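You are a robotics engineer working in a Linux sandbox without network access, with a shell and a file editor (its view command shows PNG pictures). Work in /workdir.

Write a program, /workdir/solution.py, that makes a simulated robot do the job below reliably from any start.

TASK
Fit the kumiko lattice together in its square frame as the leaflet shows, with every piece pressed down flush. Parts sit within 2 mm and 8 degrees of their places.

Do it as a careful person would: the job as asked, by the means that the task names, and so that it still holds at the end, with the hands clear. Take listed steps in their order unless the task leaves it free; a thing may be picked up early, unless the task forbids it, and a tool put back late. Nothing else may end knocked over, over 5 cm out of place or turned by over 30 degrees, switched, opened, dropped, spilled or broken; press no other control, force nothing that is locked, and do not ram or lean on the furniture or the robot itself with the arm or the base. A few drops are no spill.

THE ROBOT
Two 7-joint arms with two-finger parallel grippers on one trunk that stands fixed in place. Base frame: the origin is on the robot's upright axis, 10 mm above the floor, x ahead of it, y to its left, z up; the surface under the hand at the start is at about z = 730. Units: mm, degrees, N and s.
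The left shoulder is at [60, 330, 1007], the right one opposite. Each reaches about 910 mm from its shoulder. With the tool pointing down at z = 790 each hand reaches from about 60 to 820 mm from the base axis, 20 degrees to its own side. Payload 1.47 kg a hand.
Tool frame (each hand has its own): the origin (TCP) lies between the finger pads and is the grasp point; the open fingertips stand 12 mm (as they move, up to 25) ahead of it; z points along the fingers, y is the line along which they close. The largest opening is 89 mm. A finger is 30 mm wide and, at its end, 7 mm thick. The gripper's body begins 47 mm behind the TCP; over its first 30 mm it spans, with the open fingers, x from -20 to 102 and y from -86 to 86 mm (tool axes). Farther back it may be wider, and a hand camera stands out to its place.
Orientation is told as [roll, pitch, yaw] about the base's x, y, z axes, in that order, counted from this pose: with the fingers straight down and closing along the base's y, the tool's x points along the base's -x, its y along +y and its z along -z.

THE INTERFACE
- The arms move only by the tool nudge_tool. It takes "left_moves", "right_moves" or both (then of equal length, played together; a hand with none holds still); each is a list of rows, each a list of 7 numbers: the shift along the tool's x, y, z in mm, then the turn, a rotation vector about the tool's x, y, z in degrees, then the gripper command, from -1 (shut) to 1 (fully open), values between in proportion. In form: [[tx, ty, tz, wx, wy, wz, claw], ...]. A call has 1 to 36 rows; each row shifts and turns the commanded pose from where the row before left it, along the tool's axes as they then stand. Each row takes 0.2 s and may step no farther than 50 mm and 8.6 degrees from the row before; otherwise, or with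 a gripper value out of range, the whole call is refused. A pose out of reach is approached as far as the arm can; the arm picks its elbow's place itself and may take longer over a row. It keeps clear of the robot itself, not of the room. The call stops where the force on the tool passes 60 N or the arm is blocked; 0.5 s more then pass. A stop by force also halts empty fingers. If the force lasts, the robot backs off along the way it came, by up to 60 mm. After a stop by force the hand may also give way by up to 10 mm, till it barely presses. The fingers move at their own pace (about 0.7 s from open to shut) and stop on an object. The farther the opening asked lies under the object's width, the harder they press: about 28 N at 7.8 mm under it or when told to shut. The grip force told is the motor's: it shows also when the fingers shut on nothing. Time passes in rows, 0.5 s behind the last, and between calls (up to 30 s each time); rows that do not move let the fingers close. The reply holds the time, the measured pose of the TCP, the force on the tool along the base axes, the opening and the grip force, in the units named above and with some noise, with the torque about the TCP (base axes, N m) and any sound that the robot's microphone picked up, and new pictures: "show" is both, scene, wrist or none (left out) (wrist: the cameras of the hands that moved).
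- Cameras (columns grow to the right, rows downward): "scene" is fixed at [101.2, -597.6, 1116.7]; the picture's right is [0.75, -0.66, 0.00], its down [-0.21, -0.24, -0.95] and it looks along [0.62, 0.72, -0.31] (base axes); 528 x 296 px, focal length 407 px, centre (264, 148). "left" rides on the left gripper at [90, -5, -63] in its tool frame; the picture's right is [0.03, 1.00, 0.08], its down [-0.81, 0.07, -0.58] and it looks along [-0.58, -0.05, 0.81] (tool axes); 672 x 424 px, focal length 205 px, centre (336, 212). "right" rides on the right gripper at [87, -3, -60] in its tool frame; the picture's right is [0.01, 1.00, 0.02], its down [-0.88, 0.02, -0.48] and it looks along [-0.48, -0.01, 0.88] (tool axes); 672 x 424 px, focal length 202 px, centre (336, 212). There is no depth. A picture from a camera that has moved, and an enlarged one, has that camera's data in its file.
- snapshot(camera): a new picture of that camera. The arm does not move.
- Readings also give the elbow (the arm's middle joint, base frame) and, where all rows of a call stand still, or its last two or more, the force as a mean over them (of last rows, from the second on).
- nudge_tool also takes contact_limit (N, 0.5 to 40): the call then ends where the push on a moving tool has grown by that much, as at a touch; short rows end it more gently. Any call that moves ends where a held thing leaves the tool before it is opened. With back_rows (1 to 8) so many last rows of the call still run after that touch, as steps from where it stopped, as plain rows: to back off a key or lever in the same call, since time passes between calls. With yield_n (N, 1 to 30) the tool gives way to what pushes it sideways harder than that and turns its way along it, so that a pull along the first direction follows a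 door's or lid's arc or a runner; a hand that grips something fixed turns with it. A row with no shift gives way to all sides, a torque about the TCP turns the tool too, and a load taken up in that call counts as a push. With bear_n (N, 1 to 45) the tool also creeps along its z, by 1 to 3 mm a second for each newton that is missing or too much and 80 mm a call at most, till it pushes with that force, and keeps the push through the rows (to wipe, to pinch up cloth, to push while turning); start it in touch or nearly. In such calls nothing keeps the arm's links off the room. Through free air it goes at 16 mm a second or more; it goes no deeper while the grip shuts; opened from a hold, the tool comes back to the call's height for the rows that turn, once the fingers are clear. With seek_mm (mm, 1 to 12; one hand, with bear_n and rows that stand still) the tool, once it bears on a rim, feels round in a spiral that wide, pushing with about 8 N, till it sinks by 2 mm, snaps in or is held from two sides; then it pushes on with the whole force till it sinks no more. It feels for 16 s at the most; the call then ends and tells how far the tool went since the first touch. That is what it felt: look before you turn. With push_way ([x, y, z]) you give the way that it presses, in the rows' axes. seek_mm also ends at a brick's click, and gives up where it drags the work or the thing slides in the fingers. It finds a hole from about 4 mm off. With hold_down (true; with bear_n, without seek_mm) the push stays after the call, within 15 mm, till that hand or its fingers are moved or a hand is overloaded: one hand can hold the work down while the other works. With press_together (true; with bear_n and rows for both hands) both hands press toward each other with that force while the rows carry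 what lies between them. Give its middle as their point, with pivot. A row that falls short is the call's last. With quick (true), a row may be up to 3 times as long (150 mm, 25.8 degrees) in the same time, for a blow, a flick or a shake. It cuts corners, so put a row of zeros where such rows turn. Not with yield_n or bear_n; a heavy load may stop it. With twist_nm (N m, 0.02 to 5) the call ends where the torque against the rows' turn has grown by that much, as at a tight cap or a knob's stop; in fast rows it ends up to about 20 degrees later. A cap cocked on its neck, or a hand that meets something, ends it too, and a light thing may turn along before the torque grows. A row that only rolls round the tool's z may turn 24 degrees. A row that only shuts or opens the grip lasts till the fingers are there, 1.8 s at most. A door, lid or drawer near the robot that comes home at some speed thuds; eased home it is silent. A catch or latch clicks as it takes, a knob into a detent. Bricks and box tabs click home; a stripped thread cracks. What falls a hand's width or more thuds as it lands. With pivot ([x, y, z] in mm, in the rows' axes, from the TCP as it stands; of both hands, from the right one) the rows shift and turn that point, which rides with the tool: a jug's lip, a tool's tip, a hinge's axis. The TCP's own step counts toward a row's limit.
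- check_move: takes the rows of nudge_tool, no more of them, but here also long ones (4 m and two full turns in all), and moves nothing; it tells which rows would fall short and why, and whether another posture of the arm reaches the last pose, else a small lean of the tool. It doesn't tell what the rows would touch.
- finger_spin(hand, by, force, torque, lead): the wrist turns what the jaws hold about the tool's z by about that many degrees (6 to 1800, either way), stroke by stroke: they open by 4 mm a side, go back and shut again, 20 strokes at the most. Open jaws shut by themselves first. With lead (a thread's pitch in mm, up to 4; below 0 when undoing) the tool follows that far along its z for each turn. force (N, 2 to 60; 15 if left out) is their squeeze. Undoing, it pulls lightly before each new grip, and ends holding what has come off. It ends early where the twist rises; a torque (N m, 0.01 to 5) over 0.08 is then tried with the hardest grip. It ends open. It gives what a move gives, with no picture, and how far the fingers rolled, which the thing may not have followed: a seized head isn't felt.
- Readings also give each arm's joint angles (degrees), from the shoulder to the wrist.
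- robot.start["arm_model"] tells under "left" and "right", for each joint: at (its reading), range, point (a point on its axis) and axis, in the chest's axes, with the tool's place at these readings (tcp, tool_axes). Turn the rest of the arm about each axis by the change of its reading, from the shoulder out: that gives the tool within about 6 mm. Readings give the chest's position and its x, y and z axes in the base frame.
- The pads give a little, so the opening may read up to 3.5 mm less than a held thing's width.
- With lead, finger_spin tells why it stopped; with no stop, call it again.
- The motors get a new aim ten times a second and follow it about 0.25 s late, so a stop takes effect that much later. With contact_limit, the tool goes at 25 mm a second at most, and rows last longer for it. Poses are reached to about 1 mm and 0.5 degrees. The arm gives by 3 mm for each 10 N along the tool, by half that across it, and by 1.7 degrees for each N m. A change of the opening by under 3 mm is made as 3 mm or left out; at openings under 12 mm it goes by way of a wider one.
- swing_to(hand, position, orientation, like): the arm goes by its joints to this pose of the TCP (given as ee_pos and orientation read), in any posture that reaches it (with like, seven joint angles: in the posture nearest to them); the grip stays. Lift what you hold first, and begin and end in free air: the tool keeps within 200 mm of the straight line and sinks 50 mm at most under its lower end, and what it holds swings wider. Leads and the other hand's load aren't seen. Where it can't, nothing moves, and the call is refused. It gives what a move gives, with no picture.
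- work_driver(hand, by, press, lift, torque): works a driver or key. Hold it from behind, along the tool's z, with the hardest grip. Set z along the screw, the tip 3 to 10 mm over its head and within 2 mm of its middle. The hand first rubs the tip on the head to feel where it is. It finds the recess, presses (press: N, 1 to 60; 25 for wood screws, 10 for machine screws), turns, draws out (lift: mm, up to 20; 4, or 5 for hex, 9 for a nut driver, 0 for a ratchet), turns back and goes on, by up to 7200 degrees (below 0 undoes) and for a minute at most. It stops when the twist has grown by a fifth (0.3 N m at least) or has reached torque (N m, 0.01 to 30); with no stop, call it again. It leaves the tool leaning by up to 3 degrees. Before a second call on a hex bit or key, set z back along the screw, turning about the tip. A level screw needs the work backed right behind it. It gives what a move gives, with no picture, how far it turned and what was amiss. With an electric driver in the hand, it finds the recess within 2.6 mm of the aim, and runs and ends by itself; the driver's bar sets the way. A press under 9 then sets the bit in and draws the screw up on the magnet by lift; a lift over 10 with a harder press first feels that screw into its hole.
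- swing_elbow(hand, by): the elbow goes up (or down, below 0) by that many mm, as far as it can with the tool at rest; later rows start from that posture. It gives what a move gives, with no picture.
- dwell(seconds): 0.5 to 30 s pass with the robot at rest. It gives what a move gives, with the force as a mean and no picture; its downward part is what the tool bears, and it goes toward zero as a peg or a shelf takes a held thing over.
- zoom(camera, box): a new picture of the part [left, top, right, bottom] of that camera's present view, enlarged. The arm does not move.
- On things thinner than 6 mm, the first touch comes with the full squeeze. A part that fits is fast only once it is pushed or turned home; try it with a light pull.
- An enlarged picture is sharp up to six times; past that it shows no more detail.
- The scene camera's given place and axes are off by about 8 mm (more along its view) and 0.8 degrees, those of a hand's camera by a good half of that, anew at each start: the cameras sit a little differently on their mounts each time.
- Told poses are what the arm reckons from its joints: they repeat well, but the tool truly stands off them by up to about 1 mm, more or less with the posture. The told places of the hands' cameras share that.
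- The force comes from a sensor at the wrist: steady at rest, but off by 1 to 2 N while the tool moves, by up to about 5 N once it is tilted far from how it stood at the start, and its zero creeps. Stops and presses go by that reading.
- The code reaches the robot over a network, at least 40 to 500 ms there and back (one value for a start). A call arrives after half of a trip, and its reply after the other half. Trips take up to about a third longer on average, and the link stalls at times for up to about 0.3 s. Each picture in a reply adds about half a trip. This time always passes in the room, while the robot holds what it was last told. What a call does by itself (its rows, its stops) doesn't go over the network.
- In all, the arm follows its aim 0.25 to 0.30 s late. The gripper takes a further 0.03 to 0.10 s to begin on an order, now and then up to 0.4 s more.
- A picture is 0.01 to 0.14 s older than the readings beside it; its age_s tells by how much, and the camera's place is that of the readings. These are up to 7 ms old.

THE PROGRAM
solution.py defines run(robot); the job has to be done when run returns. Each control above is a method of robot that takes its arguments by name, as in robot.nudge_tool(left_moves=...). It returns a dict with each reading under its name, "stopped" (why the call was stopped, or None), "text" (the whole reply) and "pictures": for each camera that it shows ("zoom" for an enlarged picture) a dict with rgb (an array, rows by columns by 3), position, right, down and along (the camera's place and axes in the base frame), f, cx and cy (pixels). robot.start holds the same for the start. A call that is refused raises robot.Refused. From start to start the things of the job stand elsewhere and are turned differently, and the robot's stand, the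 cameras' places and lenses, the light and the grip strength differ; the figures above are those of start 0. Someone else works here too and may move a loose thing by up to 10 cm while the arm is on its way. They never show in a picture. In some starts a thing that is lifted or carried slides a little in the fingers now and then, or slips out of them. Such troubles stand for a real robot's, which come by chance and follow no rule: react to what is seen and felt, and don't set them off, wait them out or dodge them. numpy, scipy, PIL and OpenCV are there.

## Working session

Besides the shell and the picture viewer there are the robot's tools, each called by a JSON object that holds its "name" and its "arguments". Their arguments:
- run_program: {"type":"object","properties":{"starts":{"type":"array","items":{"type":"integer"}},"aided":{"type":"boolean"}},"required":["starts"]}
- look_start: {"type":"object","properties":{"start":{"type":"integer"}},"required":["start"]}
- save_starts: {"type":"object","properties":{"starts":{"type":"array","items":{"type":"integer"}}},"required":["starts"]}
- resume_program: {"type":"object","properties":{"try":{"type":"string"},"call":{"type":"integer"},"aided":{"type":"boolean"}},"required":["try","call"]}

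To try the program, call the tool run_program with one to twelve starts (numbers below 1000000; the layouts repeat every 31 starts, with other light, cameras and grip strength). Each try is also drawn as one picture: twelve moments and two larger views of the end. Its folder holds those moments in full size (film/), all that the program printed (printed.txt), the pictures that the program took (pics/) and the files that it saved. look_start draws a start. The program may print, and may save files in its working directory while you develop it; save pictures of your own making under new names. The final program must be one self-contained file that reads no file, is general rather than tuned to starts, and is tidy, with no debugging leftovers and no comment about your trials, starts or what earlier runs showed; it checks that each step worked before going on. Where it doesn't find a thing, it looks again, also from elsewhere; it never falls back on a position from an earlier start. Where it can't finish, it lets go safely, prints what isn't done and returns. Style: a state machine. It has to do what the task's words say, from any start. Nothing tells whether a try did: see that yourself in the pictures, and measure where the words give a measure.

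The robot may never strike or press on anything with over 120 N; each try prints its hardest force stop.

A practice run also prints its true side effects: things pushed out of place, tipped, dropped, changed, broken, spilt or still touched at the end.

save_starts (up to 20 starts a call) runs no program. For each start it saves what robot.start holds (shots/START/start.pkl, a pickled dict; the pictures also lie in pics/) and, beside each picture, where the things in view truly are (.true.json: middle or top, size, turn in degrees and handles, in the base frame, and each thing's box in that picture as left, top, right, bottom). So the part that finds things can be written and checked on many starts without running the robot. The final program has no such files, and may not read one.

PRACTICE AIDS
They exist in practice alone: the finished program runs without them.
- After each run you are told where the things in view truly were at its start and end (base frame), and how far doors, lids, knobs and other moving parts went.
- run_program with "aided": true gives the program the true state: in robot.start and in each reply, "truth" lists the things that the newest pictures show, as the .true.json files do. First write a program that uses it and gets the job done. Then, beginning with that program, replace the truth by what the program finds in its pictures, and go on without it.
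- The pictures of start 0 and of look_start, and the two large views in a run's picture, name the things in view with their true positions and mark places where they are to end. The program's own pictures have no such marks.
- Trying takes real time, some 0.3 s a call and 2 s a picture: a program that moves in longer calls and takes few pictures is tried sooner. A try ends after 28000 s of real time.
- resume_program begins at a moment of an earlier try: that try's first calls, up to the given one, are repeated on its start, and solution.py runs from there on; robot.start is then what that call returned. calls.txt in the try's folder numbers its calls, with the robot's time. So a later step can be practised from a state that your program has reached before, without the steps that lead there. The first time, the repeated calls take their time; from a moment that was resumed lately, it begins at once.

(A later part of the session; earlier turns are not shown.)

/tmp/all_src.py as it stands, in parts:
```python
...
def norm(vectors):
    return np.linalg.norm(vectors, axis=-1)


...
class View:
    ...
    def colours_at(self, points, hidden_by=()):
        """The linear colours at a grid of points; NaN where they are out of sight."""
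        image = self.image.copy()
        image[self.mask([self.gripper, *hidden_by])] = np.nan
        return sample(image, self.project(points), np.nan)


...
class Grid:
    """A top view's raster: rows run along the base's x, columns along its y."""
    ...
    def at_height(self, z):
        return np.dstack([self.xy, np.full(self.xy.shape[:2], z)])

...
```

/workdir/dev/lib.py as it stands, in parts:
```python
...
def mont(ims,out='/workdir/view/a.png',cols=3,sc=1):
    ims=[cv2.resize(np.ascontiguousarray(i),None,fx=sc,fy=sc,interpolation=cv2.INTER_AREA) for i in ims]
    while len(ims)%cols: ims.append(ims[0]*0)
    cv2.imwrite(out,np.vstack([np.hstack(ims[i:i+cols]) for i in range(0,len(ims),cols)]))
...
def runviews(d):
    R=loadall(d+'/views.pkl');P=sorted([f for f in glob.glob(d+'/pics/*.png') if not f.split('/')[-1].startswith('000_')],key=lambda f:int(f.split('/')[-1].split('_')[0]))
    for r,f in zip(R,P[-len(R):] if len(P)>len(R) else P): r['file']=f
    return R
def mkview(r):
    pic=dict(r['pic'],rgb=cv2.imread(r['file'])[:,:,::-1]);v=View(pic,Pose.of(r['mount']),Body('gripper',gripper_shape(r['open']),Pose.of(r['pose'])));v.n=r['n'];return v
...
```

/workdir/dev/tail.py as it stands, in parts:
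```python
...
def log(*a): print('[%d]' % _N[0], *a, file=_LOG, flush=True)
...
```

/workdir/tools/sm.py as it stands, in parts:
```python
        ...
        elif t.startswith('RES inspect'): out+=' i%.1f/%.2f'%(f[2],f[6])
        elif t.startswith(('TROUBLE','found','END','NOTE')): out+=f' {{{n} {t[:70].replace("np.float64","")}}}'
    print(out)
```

```bash
cd /workdir && ls shots | tr '\n' ' '; cat > /tmp/c.py <<'E'
import re,json,glob,numpy as np
for d in sorted(glob.glob('/workdir/runs/01[34]_*')):
    s=int(d.split('start')[1]);T={}
    for f in glob.glob(f'/workdir/shots/{s%31}/pics/*.true.json'):
        for x in json.load(open(f))['things']: T[tuple(x['centre'][:2])]=x['name']
    C=np.array(list(T));o=[]
    for l in open(d+'/log.txt'):
        m=re.match(r'\[(\d+)\] plan.* at \[(.*)\]',l)
        if m:
            p=np.array(m[2].split(),float);e=np.linalg.norm(C-p[:2],axis=1).min()
            if e>5: o.append((int(m[1]),p[:2].round().tolist(),round(e)))
    print(d[-12:],len(T),o[:4])
E
python /tmp/c.py; python - <<'E'
import json
print([ (x['name'],x['centre']) for x in json.load(open('/workdir/shots/10/pics/000_scene.true.json'))['things'][13:]])
E
```

```text
0 1 10 11 2 3 31 34 4 41 5 6 62 65 7 72 8 9 013_start125 16 [(397, [800.0, 341.0], 90), (417, [762.0, -303.0], 57)]
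013_start126 16 [(362, [755.0, 323.0], 81), (382, [680.0, -411.0], 111)]
013_start128 16 []
013_start130 16 [(40, [578.0, 195.0], 27)]
014_start155 16 [(39, [710.0, 269.0], 8)]
014_start156 16 [(406, [802.0, 341.0], 91), (429, [762.0, -304.0], 58)]
014_start157 16 [(406, [755.0, 324.0], 81), (428, [682.0, -412.0], 111)]
014_start158 16 [(409, [828.0, 380.0], 199), (432, [706.0, 303.0], 59)]
014_start159 16 [(413, [803.0, 276.0], 141), (435, [607.0, -454.0], 125)]
014_start160 16 []
014_start161 16 []
014_start162 16 []
014_start163 16 []
014_start164 16 [(412, [808.0, 333.0], 109), (435, [616.0, 287.0], 72)]
014_start165 16 []
014_start166 16 []
[('green diamond', [447.0, -16.0, 740.0]), ('green diamond', [713.0, 307.0, 745.0]), ('green diamond', [774.0, 253.0, 748.0])]
```

```bash
cd /workdir
grep -h "found" runs/014_*/log.txt | sed 's/np.float64//g; s/[(), ]\+/ /g' | cut -c1-100 | head -20; cd dev; cat > w2.py <<'E'
from lib import *
ims=[]
for s in range(155,167):
    R=runviews(f'/workdir/runs/014_start{s}');V=[mkview(r) for r in R[:1]]
    for n in('left','right'):
        j=json.load(open(f'/workdir/runs/014_start{s}/pics/000_{n}.json'))
    g=Grid((150,-700),(950,700),3.);c=V[0].colours_at(g.at_height(740))
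    ims.append((255*np.nan_to_num(c)**(1/2.2)).astype(np.uint8)[::-1,::-1,::-1])
mont(ims,cols=3,sc=0.9)
E
python w2.py
```

```text
[39] found 17 [ 'd' 0 0.37 'b' 0 0.36 'b' 0 0.32 ] [ 'c' 180 0.32 'b' 90 0.32 ]
[70] found 17 [ 'b' 180 0.34 'b' 0 0.33 'd' 0 0.32 ] [ 'c' 180 0.32 'b' 90 0.32 ]
[39] found 17 [ 'c' 0 0.61 'c' 180 0.6 'c' 0 0.59 ] [ 'b' 180 0.38 'b' 180 0.38 ]
[39] found 17 [ 'd' 0 0.6 'c' 180 0.6 'c' 180 0.59 ] [ 'b' 90 0.41 'c' 180 0.36 ]
[40] found 17 [ 'c' 0 0.64 'c' 0 0.61 'c' 180 0.61 ] [ 'b' 90 0.53 'b' 90 0.51 ]
[39] found 17 [ 'd' 0 0.6 'c' 180 0.59 'd' 0 0.56 ] [ 'b' 180 0.43 'b' 180 0.4 ]
[41] found 17 [ 'c' 0 0.58 'c' 180 0.58 'c' 180 0.52 ] [ 'c' 90 0.18 'c' 90 0.14 ]
[98] found 16 [ 'c' 0 0.6 'c' 180 0.58 'c' 180 0.55 ] [ 'c' 90 0.18 'c' 90 0.14 ]
[40] found 17 [ 'c' 180 0.64 'c' 0 0.61 'c' 180 0.55 ] [ 'b' 180 0.48 'b' 90 0.47 ]
[401] found 3 [ 'd' 0 0.77 'r' 0 0.71 'd' 0 0.65 ] [ 'b' 180 0.48 'b' 90 0.47 ]
[40] found 17 [ 'c' 180 0.57 'd' 0 0.55 'd' 0 0.53 ] [ 'b' 180 0.47 'b' 180 0.43 ]
[127] found 16 [ 'd' 0 0.55 'd' 0 0.54 'b' 180 0.45 ] [ 'b' 180 0.47 'b' 180 0.43 ]
[40] found 17 [ 'c' 0 0.65 'c' 0 0.64 'c' 180 0.59 ] [ 'c' 180 0.48 'c' 180 0.45 ]
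[393] found 4 [ 'r' 0 0.76 'd' 0 0.75 'd' 0 0.71 ] [ 'c' 180 0.48 'c' 180 0.45 ]
[39] found 17 [ 'c' 0 0.53 'd' 0 0.53 'c' 180 0.51 ] [ 'b' 180 0.46 'b' 180 0.44 ]
[39] found 17 [ 'c' 180 0.6 'c' 180 0.59 'c' 180 0.58 ] [ 'b' 0 0.33 'b' 180 0.3 ]
[39] found 17 [ 'd' 0 0.61 'c' 180 0.59 'b' 180 0.58 ] [ 'b' 180 0.31 'b' 180 0.28 ]
[239] found 11 [ 'c' 90 0.61 'c' 180 0.59 'd' 0 0.58 ] [ 'b' 180 0.31 'b' 180 0.28 ]
```

View /workdir/view/a.png

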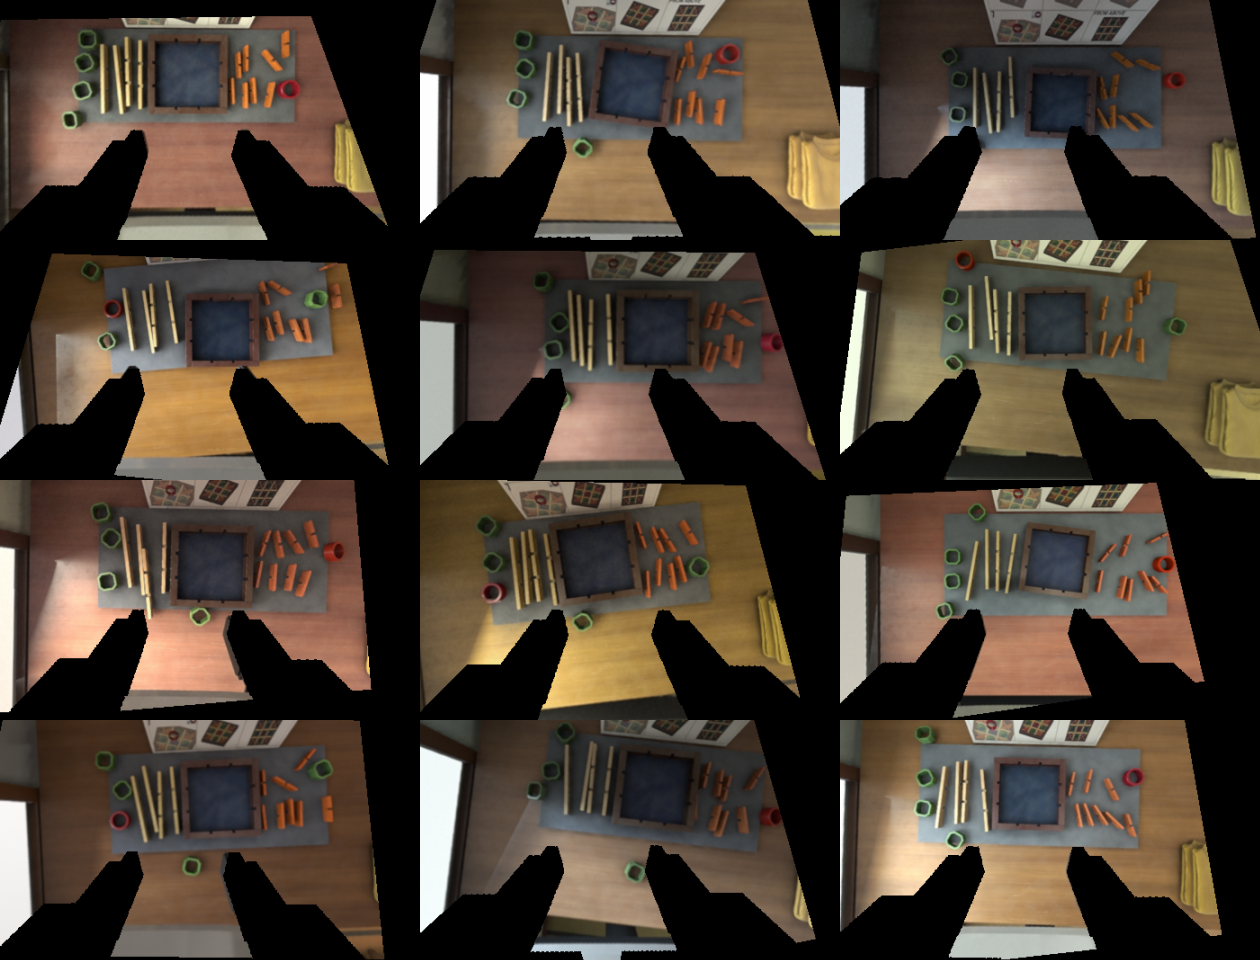

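```bash
cd /workdir && wc -l src/* && cat build.sh && cat dev/tail.py
```

```text
  226 src/a_geometry.py
  195 src/b_vision.py
  207 src/c_survey.py
  131 src/d_arm.py
  167 src/e_plan.py
  275 src/f_job.py
 1201 total
#!/bin/sh
cd /workdir; cat src/[a-y]_*.py dev/tail.py "$@" > solution.py; python -m py_compile solution.py && wc -l solution.py


# ======================= development hooks (not in the final program)
import pickle as _pk, time as _tm, zlib as _zl
np.set_printoptions(precision=2, suppress=True, linewidth=200)
_LOG = open('log.txt', 'w'); _N = [0]; _T0=_tm.time()
def log(*a): print('[%d]' % _N[0], *a, file=_LOG, flush=True)
class _Spy:
    def __init__(s, r): s._r = r; s.start = r.start; s.Refused = r.Refused
    def __getattr__(s, n):
        def f(**k):
            _N[0] += 1
            r = getattr(s._r, n)(**k)
            h = k.get('hand') or ('left' if 'left_moves' in k else 'right')
            if h + '_ee_pos' in r:
                o = {a: b for a, b in k.items() if 'moves' not in a and n == 'nudge_tool'}
                st = (r['stopped'] or '').replace('the commanded pose', '|')
                log('  .', h[0], n[:5], len(k.get(h + '_moves', [])), o or '', 't', r['clock'], r[h + '_ee_pos'], r[h + '_orientation'], 'F', r[h + '_force'], 'M', r[h + '_moment'], 'op', r[h + '_opening'], 'g', r[h + '_gripper_force'], 'q', np.round(r[h + '_joint angles']).astype(int).tolist(), st.split('|')[0].replace('the force on the tool changed by as much as was asked','TOUCH').replace('stopped in row','S'), r.get('sound', ''))
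            elif 'pictures' in r: s.last = list(r['pictures'].values())[0]
            return r
        return f
_look = Arm.look; _VF = open('views.pkl', 'wb')
def _look2(self, *a, **k):
    v = _look(self, *a, **k); v.n = _N[0]
    pic = {k: x for k, x in self.robot.last.items() if k != 'rgb'}
    _pk.dump(dict(n=_N[0], hand=self.name, pic=pic, mount=self.mount.six(), pose=self.pose.six(), open=self.opening, zoom=bool(a or k)), _VF); _VF.flush()
    return v
Arm.look = _look2
_fit = fit; _FF = open('fits.pkl', 'wb')
def _bd(b): return (b.kind, b.stance, b.pose.six())
def fit(views, group, others, spread, *a, **k):
    import sys
    who = sys._getframe(1).f_code.co_name; g0 = [_bd(b) for b in group]; p0 = group[0].pose
    m = _fit(views, group, others, spread, *a, **k)
    if who not in ('confirm','<genexpr>'):
        _pk.dump(dict(n=_N[0], who=who, views=[v.n for v in views], before=g0, after=[_bd(b) for b in group], others=[_bd(b) for b in others], spread=spread, axes=k.get('axes') and k['axes'].six(), unit=max(group[0].shape.high[0] / np.concatenate([p[0] for p in PRISMS[group[0].kind]])[:, 0].max(), 0)), _FF); _FF.flush()
        log('    fit', who, group[0].kind, len(group), 'moved', (p0.inv() @ group[0].pose).six(), 'sup %.2f n %d' % tuple(m[:2]))
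    return m
def desc(p):
    g=p.grasp;ro=((p.piece.pose@turn(z=p.pick.spin)@g.hand).inv()@p.pick.hand).six()[3:]
    return '%s l%d d%d m%d%s c%.1f op %.1f at %s'%(p.arm.name[0].upper(),round(g.hand.tilt()),g.depth,g.middle[0],' r%d'%norm(ro) if norm(ro)>1 else '',p.cost,p.pick.opening,p.piece.pose.six().round(1))
_run = run
def run(robot):
    try: _run(_Spy(robot))
    finally: log('END real %.0f' % (_tm.time() - _T0))
```

```bash
cd /workdir && cat src/a_geometry.py src/b_vision.py
```

```text
"""Fit the kumiko lattice together in its frame.

The hand cameras are calibrated on the empty frame and the loose pieces are
surveyed. Each piece is then fetched, lined up over its place by eye, let in by
touch and pressed flush, in the leaflet's order. Job is the state machine.
"""
import functools
import itertools
from collections import Counter, namedtuple

import cv2
import numpy as np
from scipy.optimize import least_squares
from scipy.spatial.transform import Rotation

# The kit's proportions, in kit units. The size of a unit is measured on the frame.
FRAME_OUT, FRAME_IN, FRAME_SIDE, FRAME_HEIGHT = 103.0, 86.16, 22.5, 26.0
PITCH, SLOT_WIDTH, SLOT_END, HEIGHT = 60.0, 8.75, 92.5, 16.0
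BAR_LENGTH, BAR_WIDTH, BAR_NOTCH = 183.76, 8.04, 8.65
CROSS_LENGTH, CROSS_WIDTH, CROSS_NOTCH = 71.83, 6.1, 6.9
DIAMOND_OUT, DIAMOND_IN = (25.6, 7.15), (21.25, 5.32)
RING_OUT, RING_IN = 25.4, 20.0
USUAL_UNIT = 1.11

# The mat under the kit, in mm.
MAT_SIZE, MAT_THICKNESS = (330.0, 730.0), 9.0

# The gripper, in mm.
FULL_OPENING, FINGER_WIDTH, FINGER_END = 88.8, 30.0, 7.0

UP = np.array([0.0, 0.0, 1.0])


# ---------------------------------------------------------------- geometry

class Pose:
    """A rigid transform. `a @ b` chains poses, or maps points out of a's axes."""

    def __init__(self, R=np.eye(3), t=(0, 0, 0)):
        self.R, self.t = np.asarray(R, float), np.asarray(t, float)

    def __matmul__(self, other):
        if isinstance(other, Pose):
            R = self.R @ other.R
            orthonormal = 1.5 * R - 0.5 * R @ R.T @ R
            return Pose(orthonormal, self.R @ other.t + self.t)
        return np.asarray(other) @ self.R.T + self.t

    @staticmethod
    def of(six):
        return Pose(Rotation.from_rotvec(six[3:], degrees=True).as_matrix(), six[:3])

    def six(self):
        return np.r_[self.t, Rotation.from_matrix(self.R).as_rotvec(degrees=True)]

    def inv(self):
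        return Pose(self.R.T, -self.t @ self.R)

    def shifted(self, by):
        return Pose(self.R, self.t + by)

    def yaw(self):
        return np.degrees(np.arctan2(self.R[1, 0] - self.R[0, 1], self.R[0, 0] + self.R[1, 1]))

    def tilt(self):
        return np.degrees(np.arccos(np.clip(self.R[2, 2], -1, 1)))


def shift(x=0.0, y=0.0, z=0.0):
    return Pose(t=(x, y, z))


def turn(x=0.0, y=0.0, z=0.0):
    return Pose(cv2.Rodrigues(np.radians([x, y, z]))[0])


def wrap(angle, period=360.0):
    return (angle + period / 2) % period - period / 2


def norm(vectors):
    return np.linalg.norm(vectors, axis=-1)


def direction(vectors):
    return vectors / (norm(vectors)[..., None] + 1e-9)


def dot(a, b):
    return (a * b).sum(-1)


def rectangle(x0, x1, y0, y1):
    return np.array([[x0, y0], [x1, y0], [x1, y1], [x0, y1]], float)


def turned(polygon, angle):
    return polygon @ turn(z=angle).R[:2, :2].T


class Shape:
    """A solid made of convex prisms (polygon, bottom, top), with points on its edges."""

    def __init__(self, prisms, scale=1.0, roll=0):
        R = turn(x=roll).R
        self.planes = np.zeros((len(prisms), max(len(p[0]) for p in prisms) + 2, 4))
        self.planes[..., 3] = 1
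        self.corners, edges = [], []
        for planes, (polygon, bottom, top) in zip(self.planes, prisms):
            low, high = (np.c_[polygon, np.full(len(polygon), z)] * scale @ R.T for z in (bottom, top))
            sides, up = direction(np.cross(low - np.roll(low, 1, 0), R[:, 2])), R[:, 2]
            normals = np.r_[sides, [up, -up]]
            planes[:len(normals)] = np.c_[normals, dot(normals, np.r_[low, high[:1], low[:1]])]
            self.corners.append(np.r_[low, high])
            for i, side in enumerate(sides):
                edges += [self._along(high[i - 1], high[i], side, up),
                          self._along(low[i - 1], low[i], side, -up),
                          self._along(low[i - 1], high[i - 1], side, sides[i - 1])]
        self.vertices = np.concatenate(self.corners)
        self.low, self.high = self.vertices.min(0), self.vertices.max(0)
        edges = np.concatenate(edges)
        point, _, a, b = edges.transpose(1, 0, 2)
        on_a, on_b = (direction(m * dot(a, b)[:, None] - n) for m, n in ((a, b), (b, a)))
        seam = self.contains(point + 0.05 * a + 0.3 * on_a) | self.contains(point + 0.05 * b + 0.3 * on_b)
        point -= 0.07 * (a + b) * (1 - dot(a, b))[:, None]
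        self.edges = edges[~seam]
        self.top_edges = self.edges[self.edges[:, 0, 2] > self.high[2] - 0.3]

    @staticmethod
    def _along(start, end, face_a, face_b):
        length = norm(end - start)
        count = max(1, int(0.8 * length ** 0.7))
        share = (0.6 + (np.arange(count) + 0.5) / count * (length - 1.2)) / length
        points = start + share[:, None] * (end - start)
        return np.stack(np.broadcast_arrays(points, direction(end - start), face_a, face_b), 1)

    def distance(self, points):
        """How far the points lie outside the solid's faces; negative within it."""
        return (self.planes[..., :3] @ points.T - self.planes[..., 3:]).max(1).min(0)

    def contains(self, points):
        inside = ((points > self.low) & (points < self.high)).all(1)
        inside[inside] = self.distance(points[inside]) < 0
        return inside

    def hides(self, points, eye):
        rays = eye - points + 1e-7
        a, b = (self.low - points) / rays, (self.high - points) / rays
        hit = np.minimum(a, b).max(1).clip(0) < np.maximum(a, b).min(1).clip(None, 1)
        slope = self.planes[..., :3] @ rays[hit].T + 1e-9
        cut = (self.planes[..., 3:] - self.planes[..., :3] @ points[hit].T) / slope
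        hit[hit] = (np.where(slope < 0, cut, 0).max(1) < np.where(slope > 0, cut, 1).min(1)).any(0)
        return hit


def frame_prisms():
    near, far = PITCH / 2 - SLOT_WIDTH / 2, PITCH / 2 + SLOT_WIDTH / 2
    rail = [rectangle(SLOT_END, FRAME_OUT, -SLOT_END, FRAME_OUT)]
    rail += [rectangle(FRAME_IN, SLOT_END, *span) for span in ((-FRAME_IN, -far), (-near, near), (far, SLOT_END))]
    floor = rectangle(-FRAME_OUT, FRAME_OUT, -FRAME_OUT, FRAME_OUT), HEIGHT / 2 - FRAME_SIDE, -HEIGHT / 2
    return [floor] + [(turned(part, 90 * k), -HEIGHT / 2, HEIGHT / 2) for k in range(4) for part in rail]


def strip_prisms(outline, teeth):
    return [(outline, -HEIGHT / 2, -0.2)] + [(tooth, -0.2, HEIGHT / 2) for tooth in teeth]


def bar_prisms():
    end, near, far = BAR_LENGTH / 2, PITCH / 2 - BAR_NOTCH / 2, PITCH / 2 + BAR_NOTCH / 2
    parts = [rectangle(*span, -BAR_WIDTH / 2, BAR_WIDTH / 2)
             for span in ((-end, end), (-end, -far), (-near, near), (far, end))]
    return strip_prisms(parts[0], parts[1:])


def cross_prisms():
    end, side, notch = CROSS_LENGTH / 2, CROSS_WIDTH / 2, CROSS_NOTCH / 2
    arm = np.array([[end - side, -side], [end, 0], [end - side, side], [notch, side], [notch, -side]])
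    return strip_prisms(np.r_[arm[:3], -arm[:3]], [arm, -arm])


def hoop_prisms(outer, inner, repeats):
    outer, inner = (np.concatenate([turned(np.array(part), 360 * k / repeats) for k in range(repeats)])
                    for part in (outer, inner))
    return [(np.array([inner[k - 1], outer[k - 1], outer[k], inner[k]]), -HEIGHT / 2, HEIGHT / 2)
            for k in range(len(outer))]


PRISMS = {
    "frame": frame_prisms(),
    "bar": bar_prisms(),
    "cross": cross_prisms(),
    "diamond": hoop_prisms(*([(a, -b), (a, b)] for a, b in (DIAMOND_OUT, DIAMOND_IN)), 4),
    "ring": hoop_prisms([(RING_OUT, 0)], [(RING_IN, 0)], 48),
}


def fingertip(opening):
    """How far the fingertips stand ahead of the TCP; they swing on an arc."""
    return np.sqrt(55.0 ** 2 - (opening / 2 - 9.0) ** 2) - 29.9


def gripper_shape(opening):
    """The parts of the gripper that get in its camera's way, in the hand's axes."""
    y, tip = opening / 2, fingertip(opening)
    side = [(rectangle(-17, 17, y - 0.2, y + 9), tip - 45, tip + 2),
            (rectangle(-17, 17, y + 3, y + 19), tip - 70, tip - 9),
            (rectangle(-22, 22, y + 3, y + 32), tip - 75, tip - 42),
            (rectangle(-22, 22, 8, 66 + y / 2), -90, tip - 62)]
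    body = rectangle(-42, 42, -70, 70), -200, -66
    return Shape([body] + side + [(-polygon, bottom, top) for polygon, bottom, top in side], roll=180)


class Body:
    """A shape at a pose. A strip's stance is its roll: notch up, sideways or down."""

    def __init__(self, kind, shape, pose, stance=0):
        self.kind, self.shape, self.pose, self.stance = kind, shape, pose, stance

    def outline(self):
        return cv2.convexHull((self.pose @ self.shape.vertices)[:, :2].astype(np.float32))[:, 0]

    def distance(self, points):
        return self.shape.distance(self.pose.inv() @ points)

    def top(self):
        return (self.pose @ self.shape.vertices)[:, 2].max()


# ------------------------------------------------------------------ vision

def sample(image, pixels, outside=None):
    flat = pixels.astype(np.float32).reshape(len(pixels), -1, 2)
    border = cv2.BORDER_REPLICATE if outside is None else cv2.BORDER_CONSTANT
    values = cv2.remap(image, flat, None, cv2.INTER_LINEAR, borderMode=border, borderValue=(outside or 0,) * 3)
    return values.reshape(pixels.shape[:-1] + image.shape[2:])


def chroma(linear):
    """Redness and blueness of linear colours, as log ratios to green."""
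    logs = np.log(linear + 0.002)
    return logs[..., ::2] - logs[..., 1:2]


class View:
    """A hand camera's picture, with the camera's pose and the gripper in front of it."""

    def __init__(self, picture, mount, gripper):
        self.image = cv2.GaussianBlur((picture["rgb"].astype(np.float32) / 255) ** 2.2, (0, 0), 0.8)
        axes = np.array([picture[name] for name in ("right", "down", "along")]).T
        self.told = Pose(Rotation.from_matrix(axes).as_matrix(), picture["position"])
        self.pose, self.gripper = self.told @ mount, gripper
        self.focal, self.centre = picture["f"], np.array([picture["cx"], picture["cy"]]) - 0.5
        self.size, self.grey = np.array(self.image.shape[1::-1]), np.full(3, 0.5 * self.image.mean())

    def project(self, points):
        local = self.pose.inv() @ points
        return local[..., :2] / np.maximum(local[..., 2:], 1.0) * self.focal + self.centre

    def sees(self, points, bodies=()):
        pixels = self.project(points)
        seen = ((pixels > 4) & (pixels < self.size - 5)).all(1)
        for body in (self.gripper, *bodies):
            into = body.pose.inv()
            seen[seen] = ~body.shape.hides(into @ points[seen], into @ self.pose.t)
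        return seen

    def mask(self, bodies):
        mask = np.zeros(self.image.shape[:2], np.uint8)
        for body in bodies:
            for corners in body.shape.corners:
                pixels = self.project(body.pose @ corners).clip(-9999, 9999)
                cv2.fillConvexPoly(mask, cv2.convexHull(pixels.round().astype(np.int32)), 1)
        return mask > 0

    def colours_at(self, points, hidden_by=()):
        """The linear colours at a grid of points; NaN where they are out of sight."""
        image = self.image.copy()
        image[self.mask([self.gripper, *hidden_by])] = np.nan
        return sample(image, self.project(points), np.nan)


def visible_edges(view, body, bodies):
    """Points, directions and weights of the body's edges that stand free in the view."""
    point, along, a, b = (body.shape.edges @ body.pose.R.T).transpose(1, 0, 2)
    point = point + body.pose.t
    to_eye = direction(view.pose.t - point)
    facing = np.sort([dot(a, to_eye), dot(b, to_eye)], 0)
    crease = facing[0] > 0
    keep = (facing[1] > 0) & ~(crease & ((dot(a, b) > 0.9) | (facing[0] < 0.07)))
    keep[keep] = view.sees((point + 0.15 * (a + b))[keep], bodies)
    for other in bodies:
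        if other is not body:
            into = other.pose.inv()
            for probe in (point + 1.3 * a - 0.8 * b, point + 1.3 * b - 0.8 * a):
                keep[keep] = ~other.shape.contains(into @ probe[keep])
    return point[keep], along[keep], np.where(crease, 0.5, 1.0)[keep]


def edge_candidates(view, pixels, across, reach):
    """Offsets along `across` and strengths (0 to 1) of the picture's edges near the pixels."""
    offsets = np.arange(-reach - 1.5, reach + 1.6, 0.5)
    along = across[:, None, ::-1] * (1, -1)
    line = pixels[:, None] + offsets[:, None] * across[:, None]
    rows = np.array([sample(view.image, line + k * along) for k in (-1.5, 0, 1.5)])
    profile = rows.mean(0)
    slope = norm(profile[:, 4:] - profile[:, :-4])
    before, here, after = slope[:, :-2], slope[:, 1:-1], slope[:, 2:]
    place = offsets[3:-3] + (0.25 * (before - after) / np.minimum(before - 2 * here + after, -1e-9)).clip(-1, 1)
    tone = 255 * rows ** (1 / 2.2)
    contrast = norm((tone[:, :, 6:] - tone[:, :, :-6]).mean(0)) - norm(tone[2] - tone[0])[:, 3:-3]
    contrast = np.where((here >= before) & (here > after), (contrast - 2).clip(0), 0)
    best = np.argsort(-contrast, 1)[:, :4]
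    contrast = np.take_along_axis(contrast, best, 1)
    return np.take_along_axis(place, best, 1), contrast / (contrast + 10)


Match = namedtuple("Match", "support count")


def fit(views, group, others, spread, rounds=3, slop=0.15, axes=None):
    """Move the bodies of `group`, as one, till their edges lie on edges in the views.

    `spread` is how far off they may be: shift and turn in `axes`, or else in the first body's.
    `slop` is by how many mm the views may disagree with each other.
    Returns the share of their visible edges that the pictures bear out.
    """
    spread, total = np.array(spread, float), np.zeros(6)
    scatter = np.random.default_rng(0).normal(size=(96, 6)) * (np.arange(96) > 0)[:, None]
    match, pivot = Match(0.0, 0), group[0].pose.inv() @ (axes or group[0].pose)
    for doubt in (1.0, 0.5, 0.0)[-rounds:]:
        anchor, found = group[0].pose @ pivot, []
        for view, body in itertools.product(views, group):
            point, along, weight = visible_edges(view, body, [*group, *others])
            if not len(point):
                continue
            pixels = view.project(point)
            across = direction(view.project(point + 0.1 * along) - pixels)[:, ::-1] * (1, -1)
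            rate = np.stack([dot(view.project(point + 0.01 * axis) - pixels, across) for axis in anchor.R.T], 1) / 0.01
            jacobian = np.c_[rate, np.radians(np.cross(anchor.inv() @ point, rate))] * spread
            noise = np.hypot(0.5, slop * norm(rate))[:, None]
            reach = min(45, 3 + round(2.5 * doubt * np.percentile(norm(jacobian), 75)))
            place, strength = edge_candidates(view, pixels, across, reach)
            found.append((jacobian / noise, place / noise, strength, weight))
        if not found:
            return Match(0.0, 0)
        jacobian, place, strength, weight = (np.concatenate(part).astype(np.float32) for part in zip(*found))
        steps = scatter * doubt if doubt else scatter[:1]
        products = (jacobian[:, :, None] * jacobian[:, None]).reshape(-1, 36)
        for blur in (0.5, 0.4, 0.3, 0.2, 0.15, 0.1, 0.05, 0, 0, 0):
            width = np.hypot(1 + 2 * blur, blur * doubt * norm(jacobian))[:, None]
            miss = (place - (steps.astype(np.float32) @ jacobian.T)[..., None]) / width
            agreement = strength * np.exp(-0.5 * np.minimum(miss ** 2, 50))
            pull = 0.2 * agreement * weight[:, None] / width ** 2
            normal = (pull.sum(2) @ products).reshape(-1, 6, 6) + np.eye(6)
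            steps = np.linalg.solve(normal, (dot(pull, place) @ jacobian - total)[..., None])[..., 0]
        score = agreement.max(2) @ weight
        best = np.argmax(0.3 * score - 0.5 * norm(steps + total) ** 2)
        total += steps[best]
        move = anchor @ Pose.of(steps[best] * spread) @ anchor.inv()
        for body in group:
            body.pose = move @ body.pose
        match = Match(float(score[best] / weight.sum()), len(weight))
    return match


class Grid:
    """A top view's raster: rows run along the base's x, columns along its y."""

    def __init__(self, low, high, step):
        self.low, self.step = np.array(low, float), step
        self.xy = np.stack(np.meshgrid(*(np.arange(a, b, step) for a, b in zip(low, high)), indexing="ij"), -1)

    def at_height(self, z):
        return np.dstack([self.xy, np.full(self.xy.shape[:2], z)])

    def paint(self, image, points, value):
        cells = ((points[:, :2] - self.low) / self.step * 16).round().astype(np.int32)
        cv2.fillConvexPoly(image, cv2.convexHull(cells[:, ::-1].copy()), value, cv2.LINE_AA, 4)


def spot_frame(view, unit, top, heights=(0,)):
    """The frame's rough pose, from its blue floor inside a brown rail."""
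    grid, best = Grid((330, -420), (1000, 420), 3.0), (-np.inf, None)
    patch = Grid((-150, -150), (151, 151), 3.0).xy / unit
    for z in top + np.array(heights):
        colour = chroma(view.colours_at(grid.at_height(z)))
        blueness = colour[..., 1] - colour[..., 0]
        blueness = np.nan_to_num(np.tanh(blueness))
        for yaw in range(-45, 45, 3):
            radius = abs(turned(patch, -yaw)).max(-1)
            floor, rail = radius < FRAME_IN - 4, (radius > FRAME_IN) & (radius < FRAME_OUT)
            rim, around = floor & (radius > FRAME_IN - 24), (radius > FRAME_OUT + 2) & (radius < FRAME_OUT + 12)
            kernel = sum(gain * zone / zone.sum() for gain, zone in ((1, floor), (1, rim), (1, around), (-3, rail)))
            score = cv2.filter2D(blueness, -1, kernel, borderType=cv2.BORDER_CONSTANT)
            if score.max() > best[0]:
                x, y = grid.xy.reshape(-1, 2)[score.argmax()]
                best = score.max(), shift(x, y, z - unit * HEIGHT / 2) @ turn(z=yaw)
    return best[1]


def calibrate(sightings):
    """Solve for the kit's unit, the frame's pose and each camera's seat on its hand.

    A sighting is (hand index, the camera's told pose, the frame in camera axes and kit units).
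    Also returns how far, in mm, each sighting misses the solution.
    """
    def unpack(x):
        return x[0], shift(*x[1:4]) @ turn(z=x[4]), [Pose.of(x[5:11]), Pose.of(x[11:17])]

    def misses(x):
        unit, frame, mounts = unpack(x)
        return np.array([(frame.inv() @ told @ mounts[hand] @ Pose(seen.R, seen.t * unit)).six()
                         for hand, told, seen in sightings])

    def residuals(x):
        return np.r_[(misses(x) / np.repeat([0.4, 0.12], 3)).ravel(), x[5:] / np.repeat([6, 0.6, 6, 0.6], 3)]

    _, told, seen = sightings[0]
    first = told @ Pose(seen.R, seen.t * USUAL_UNIT)
    x = least_squares(residuals, np.r_[USUAL_UNIT, first.t, first.yaw(), np.zeros(12)], x_scale="jac").x
    return (*unpack(x), norm(misses(x)[:, :3]))
```

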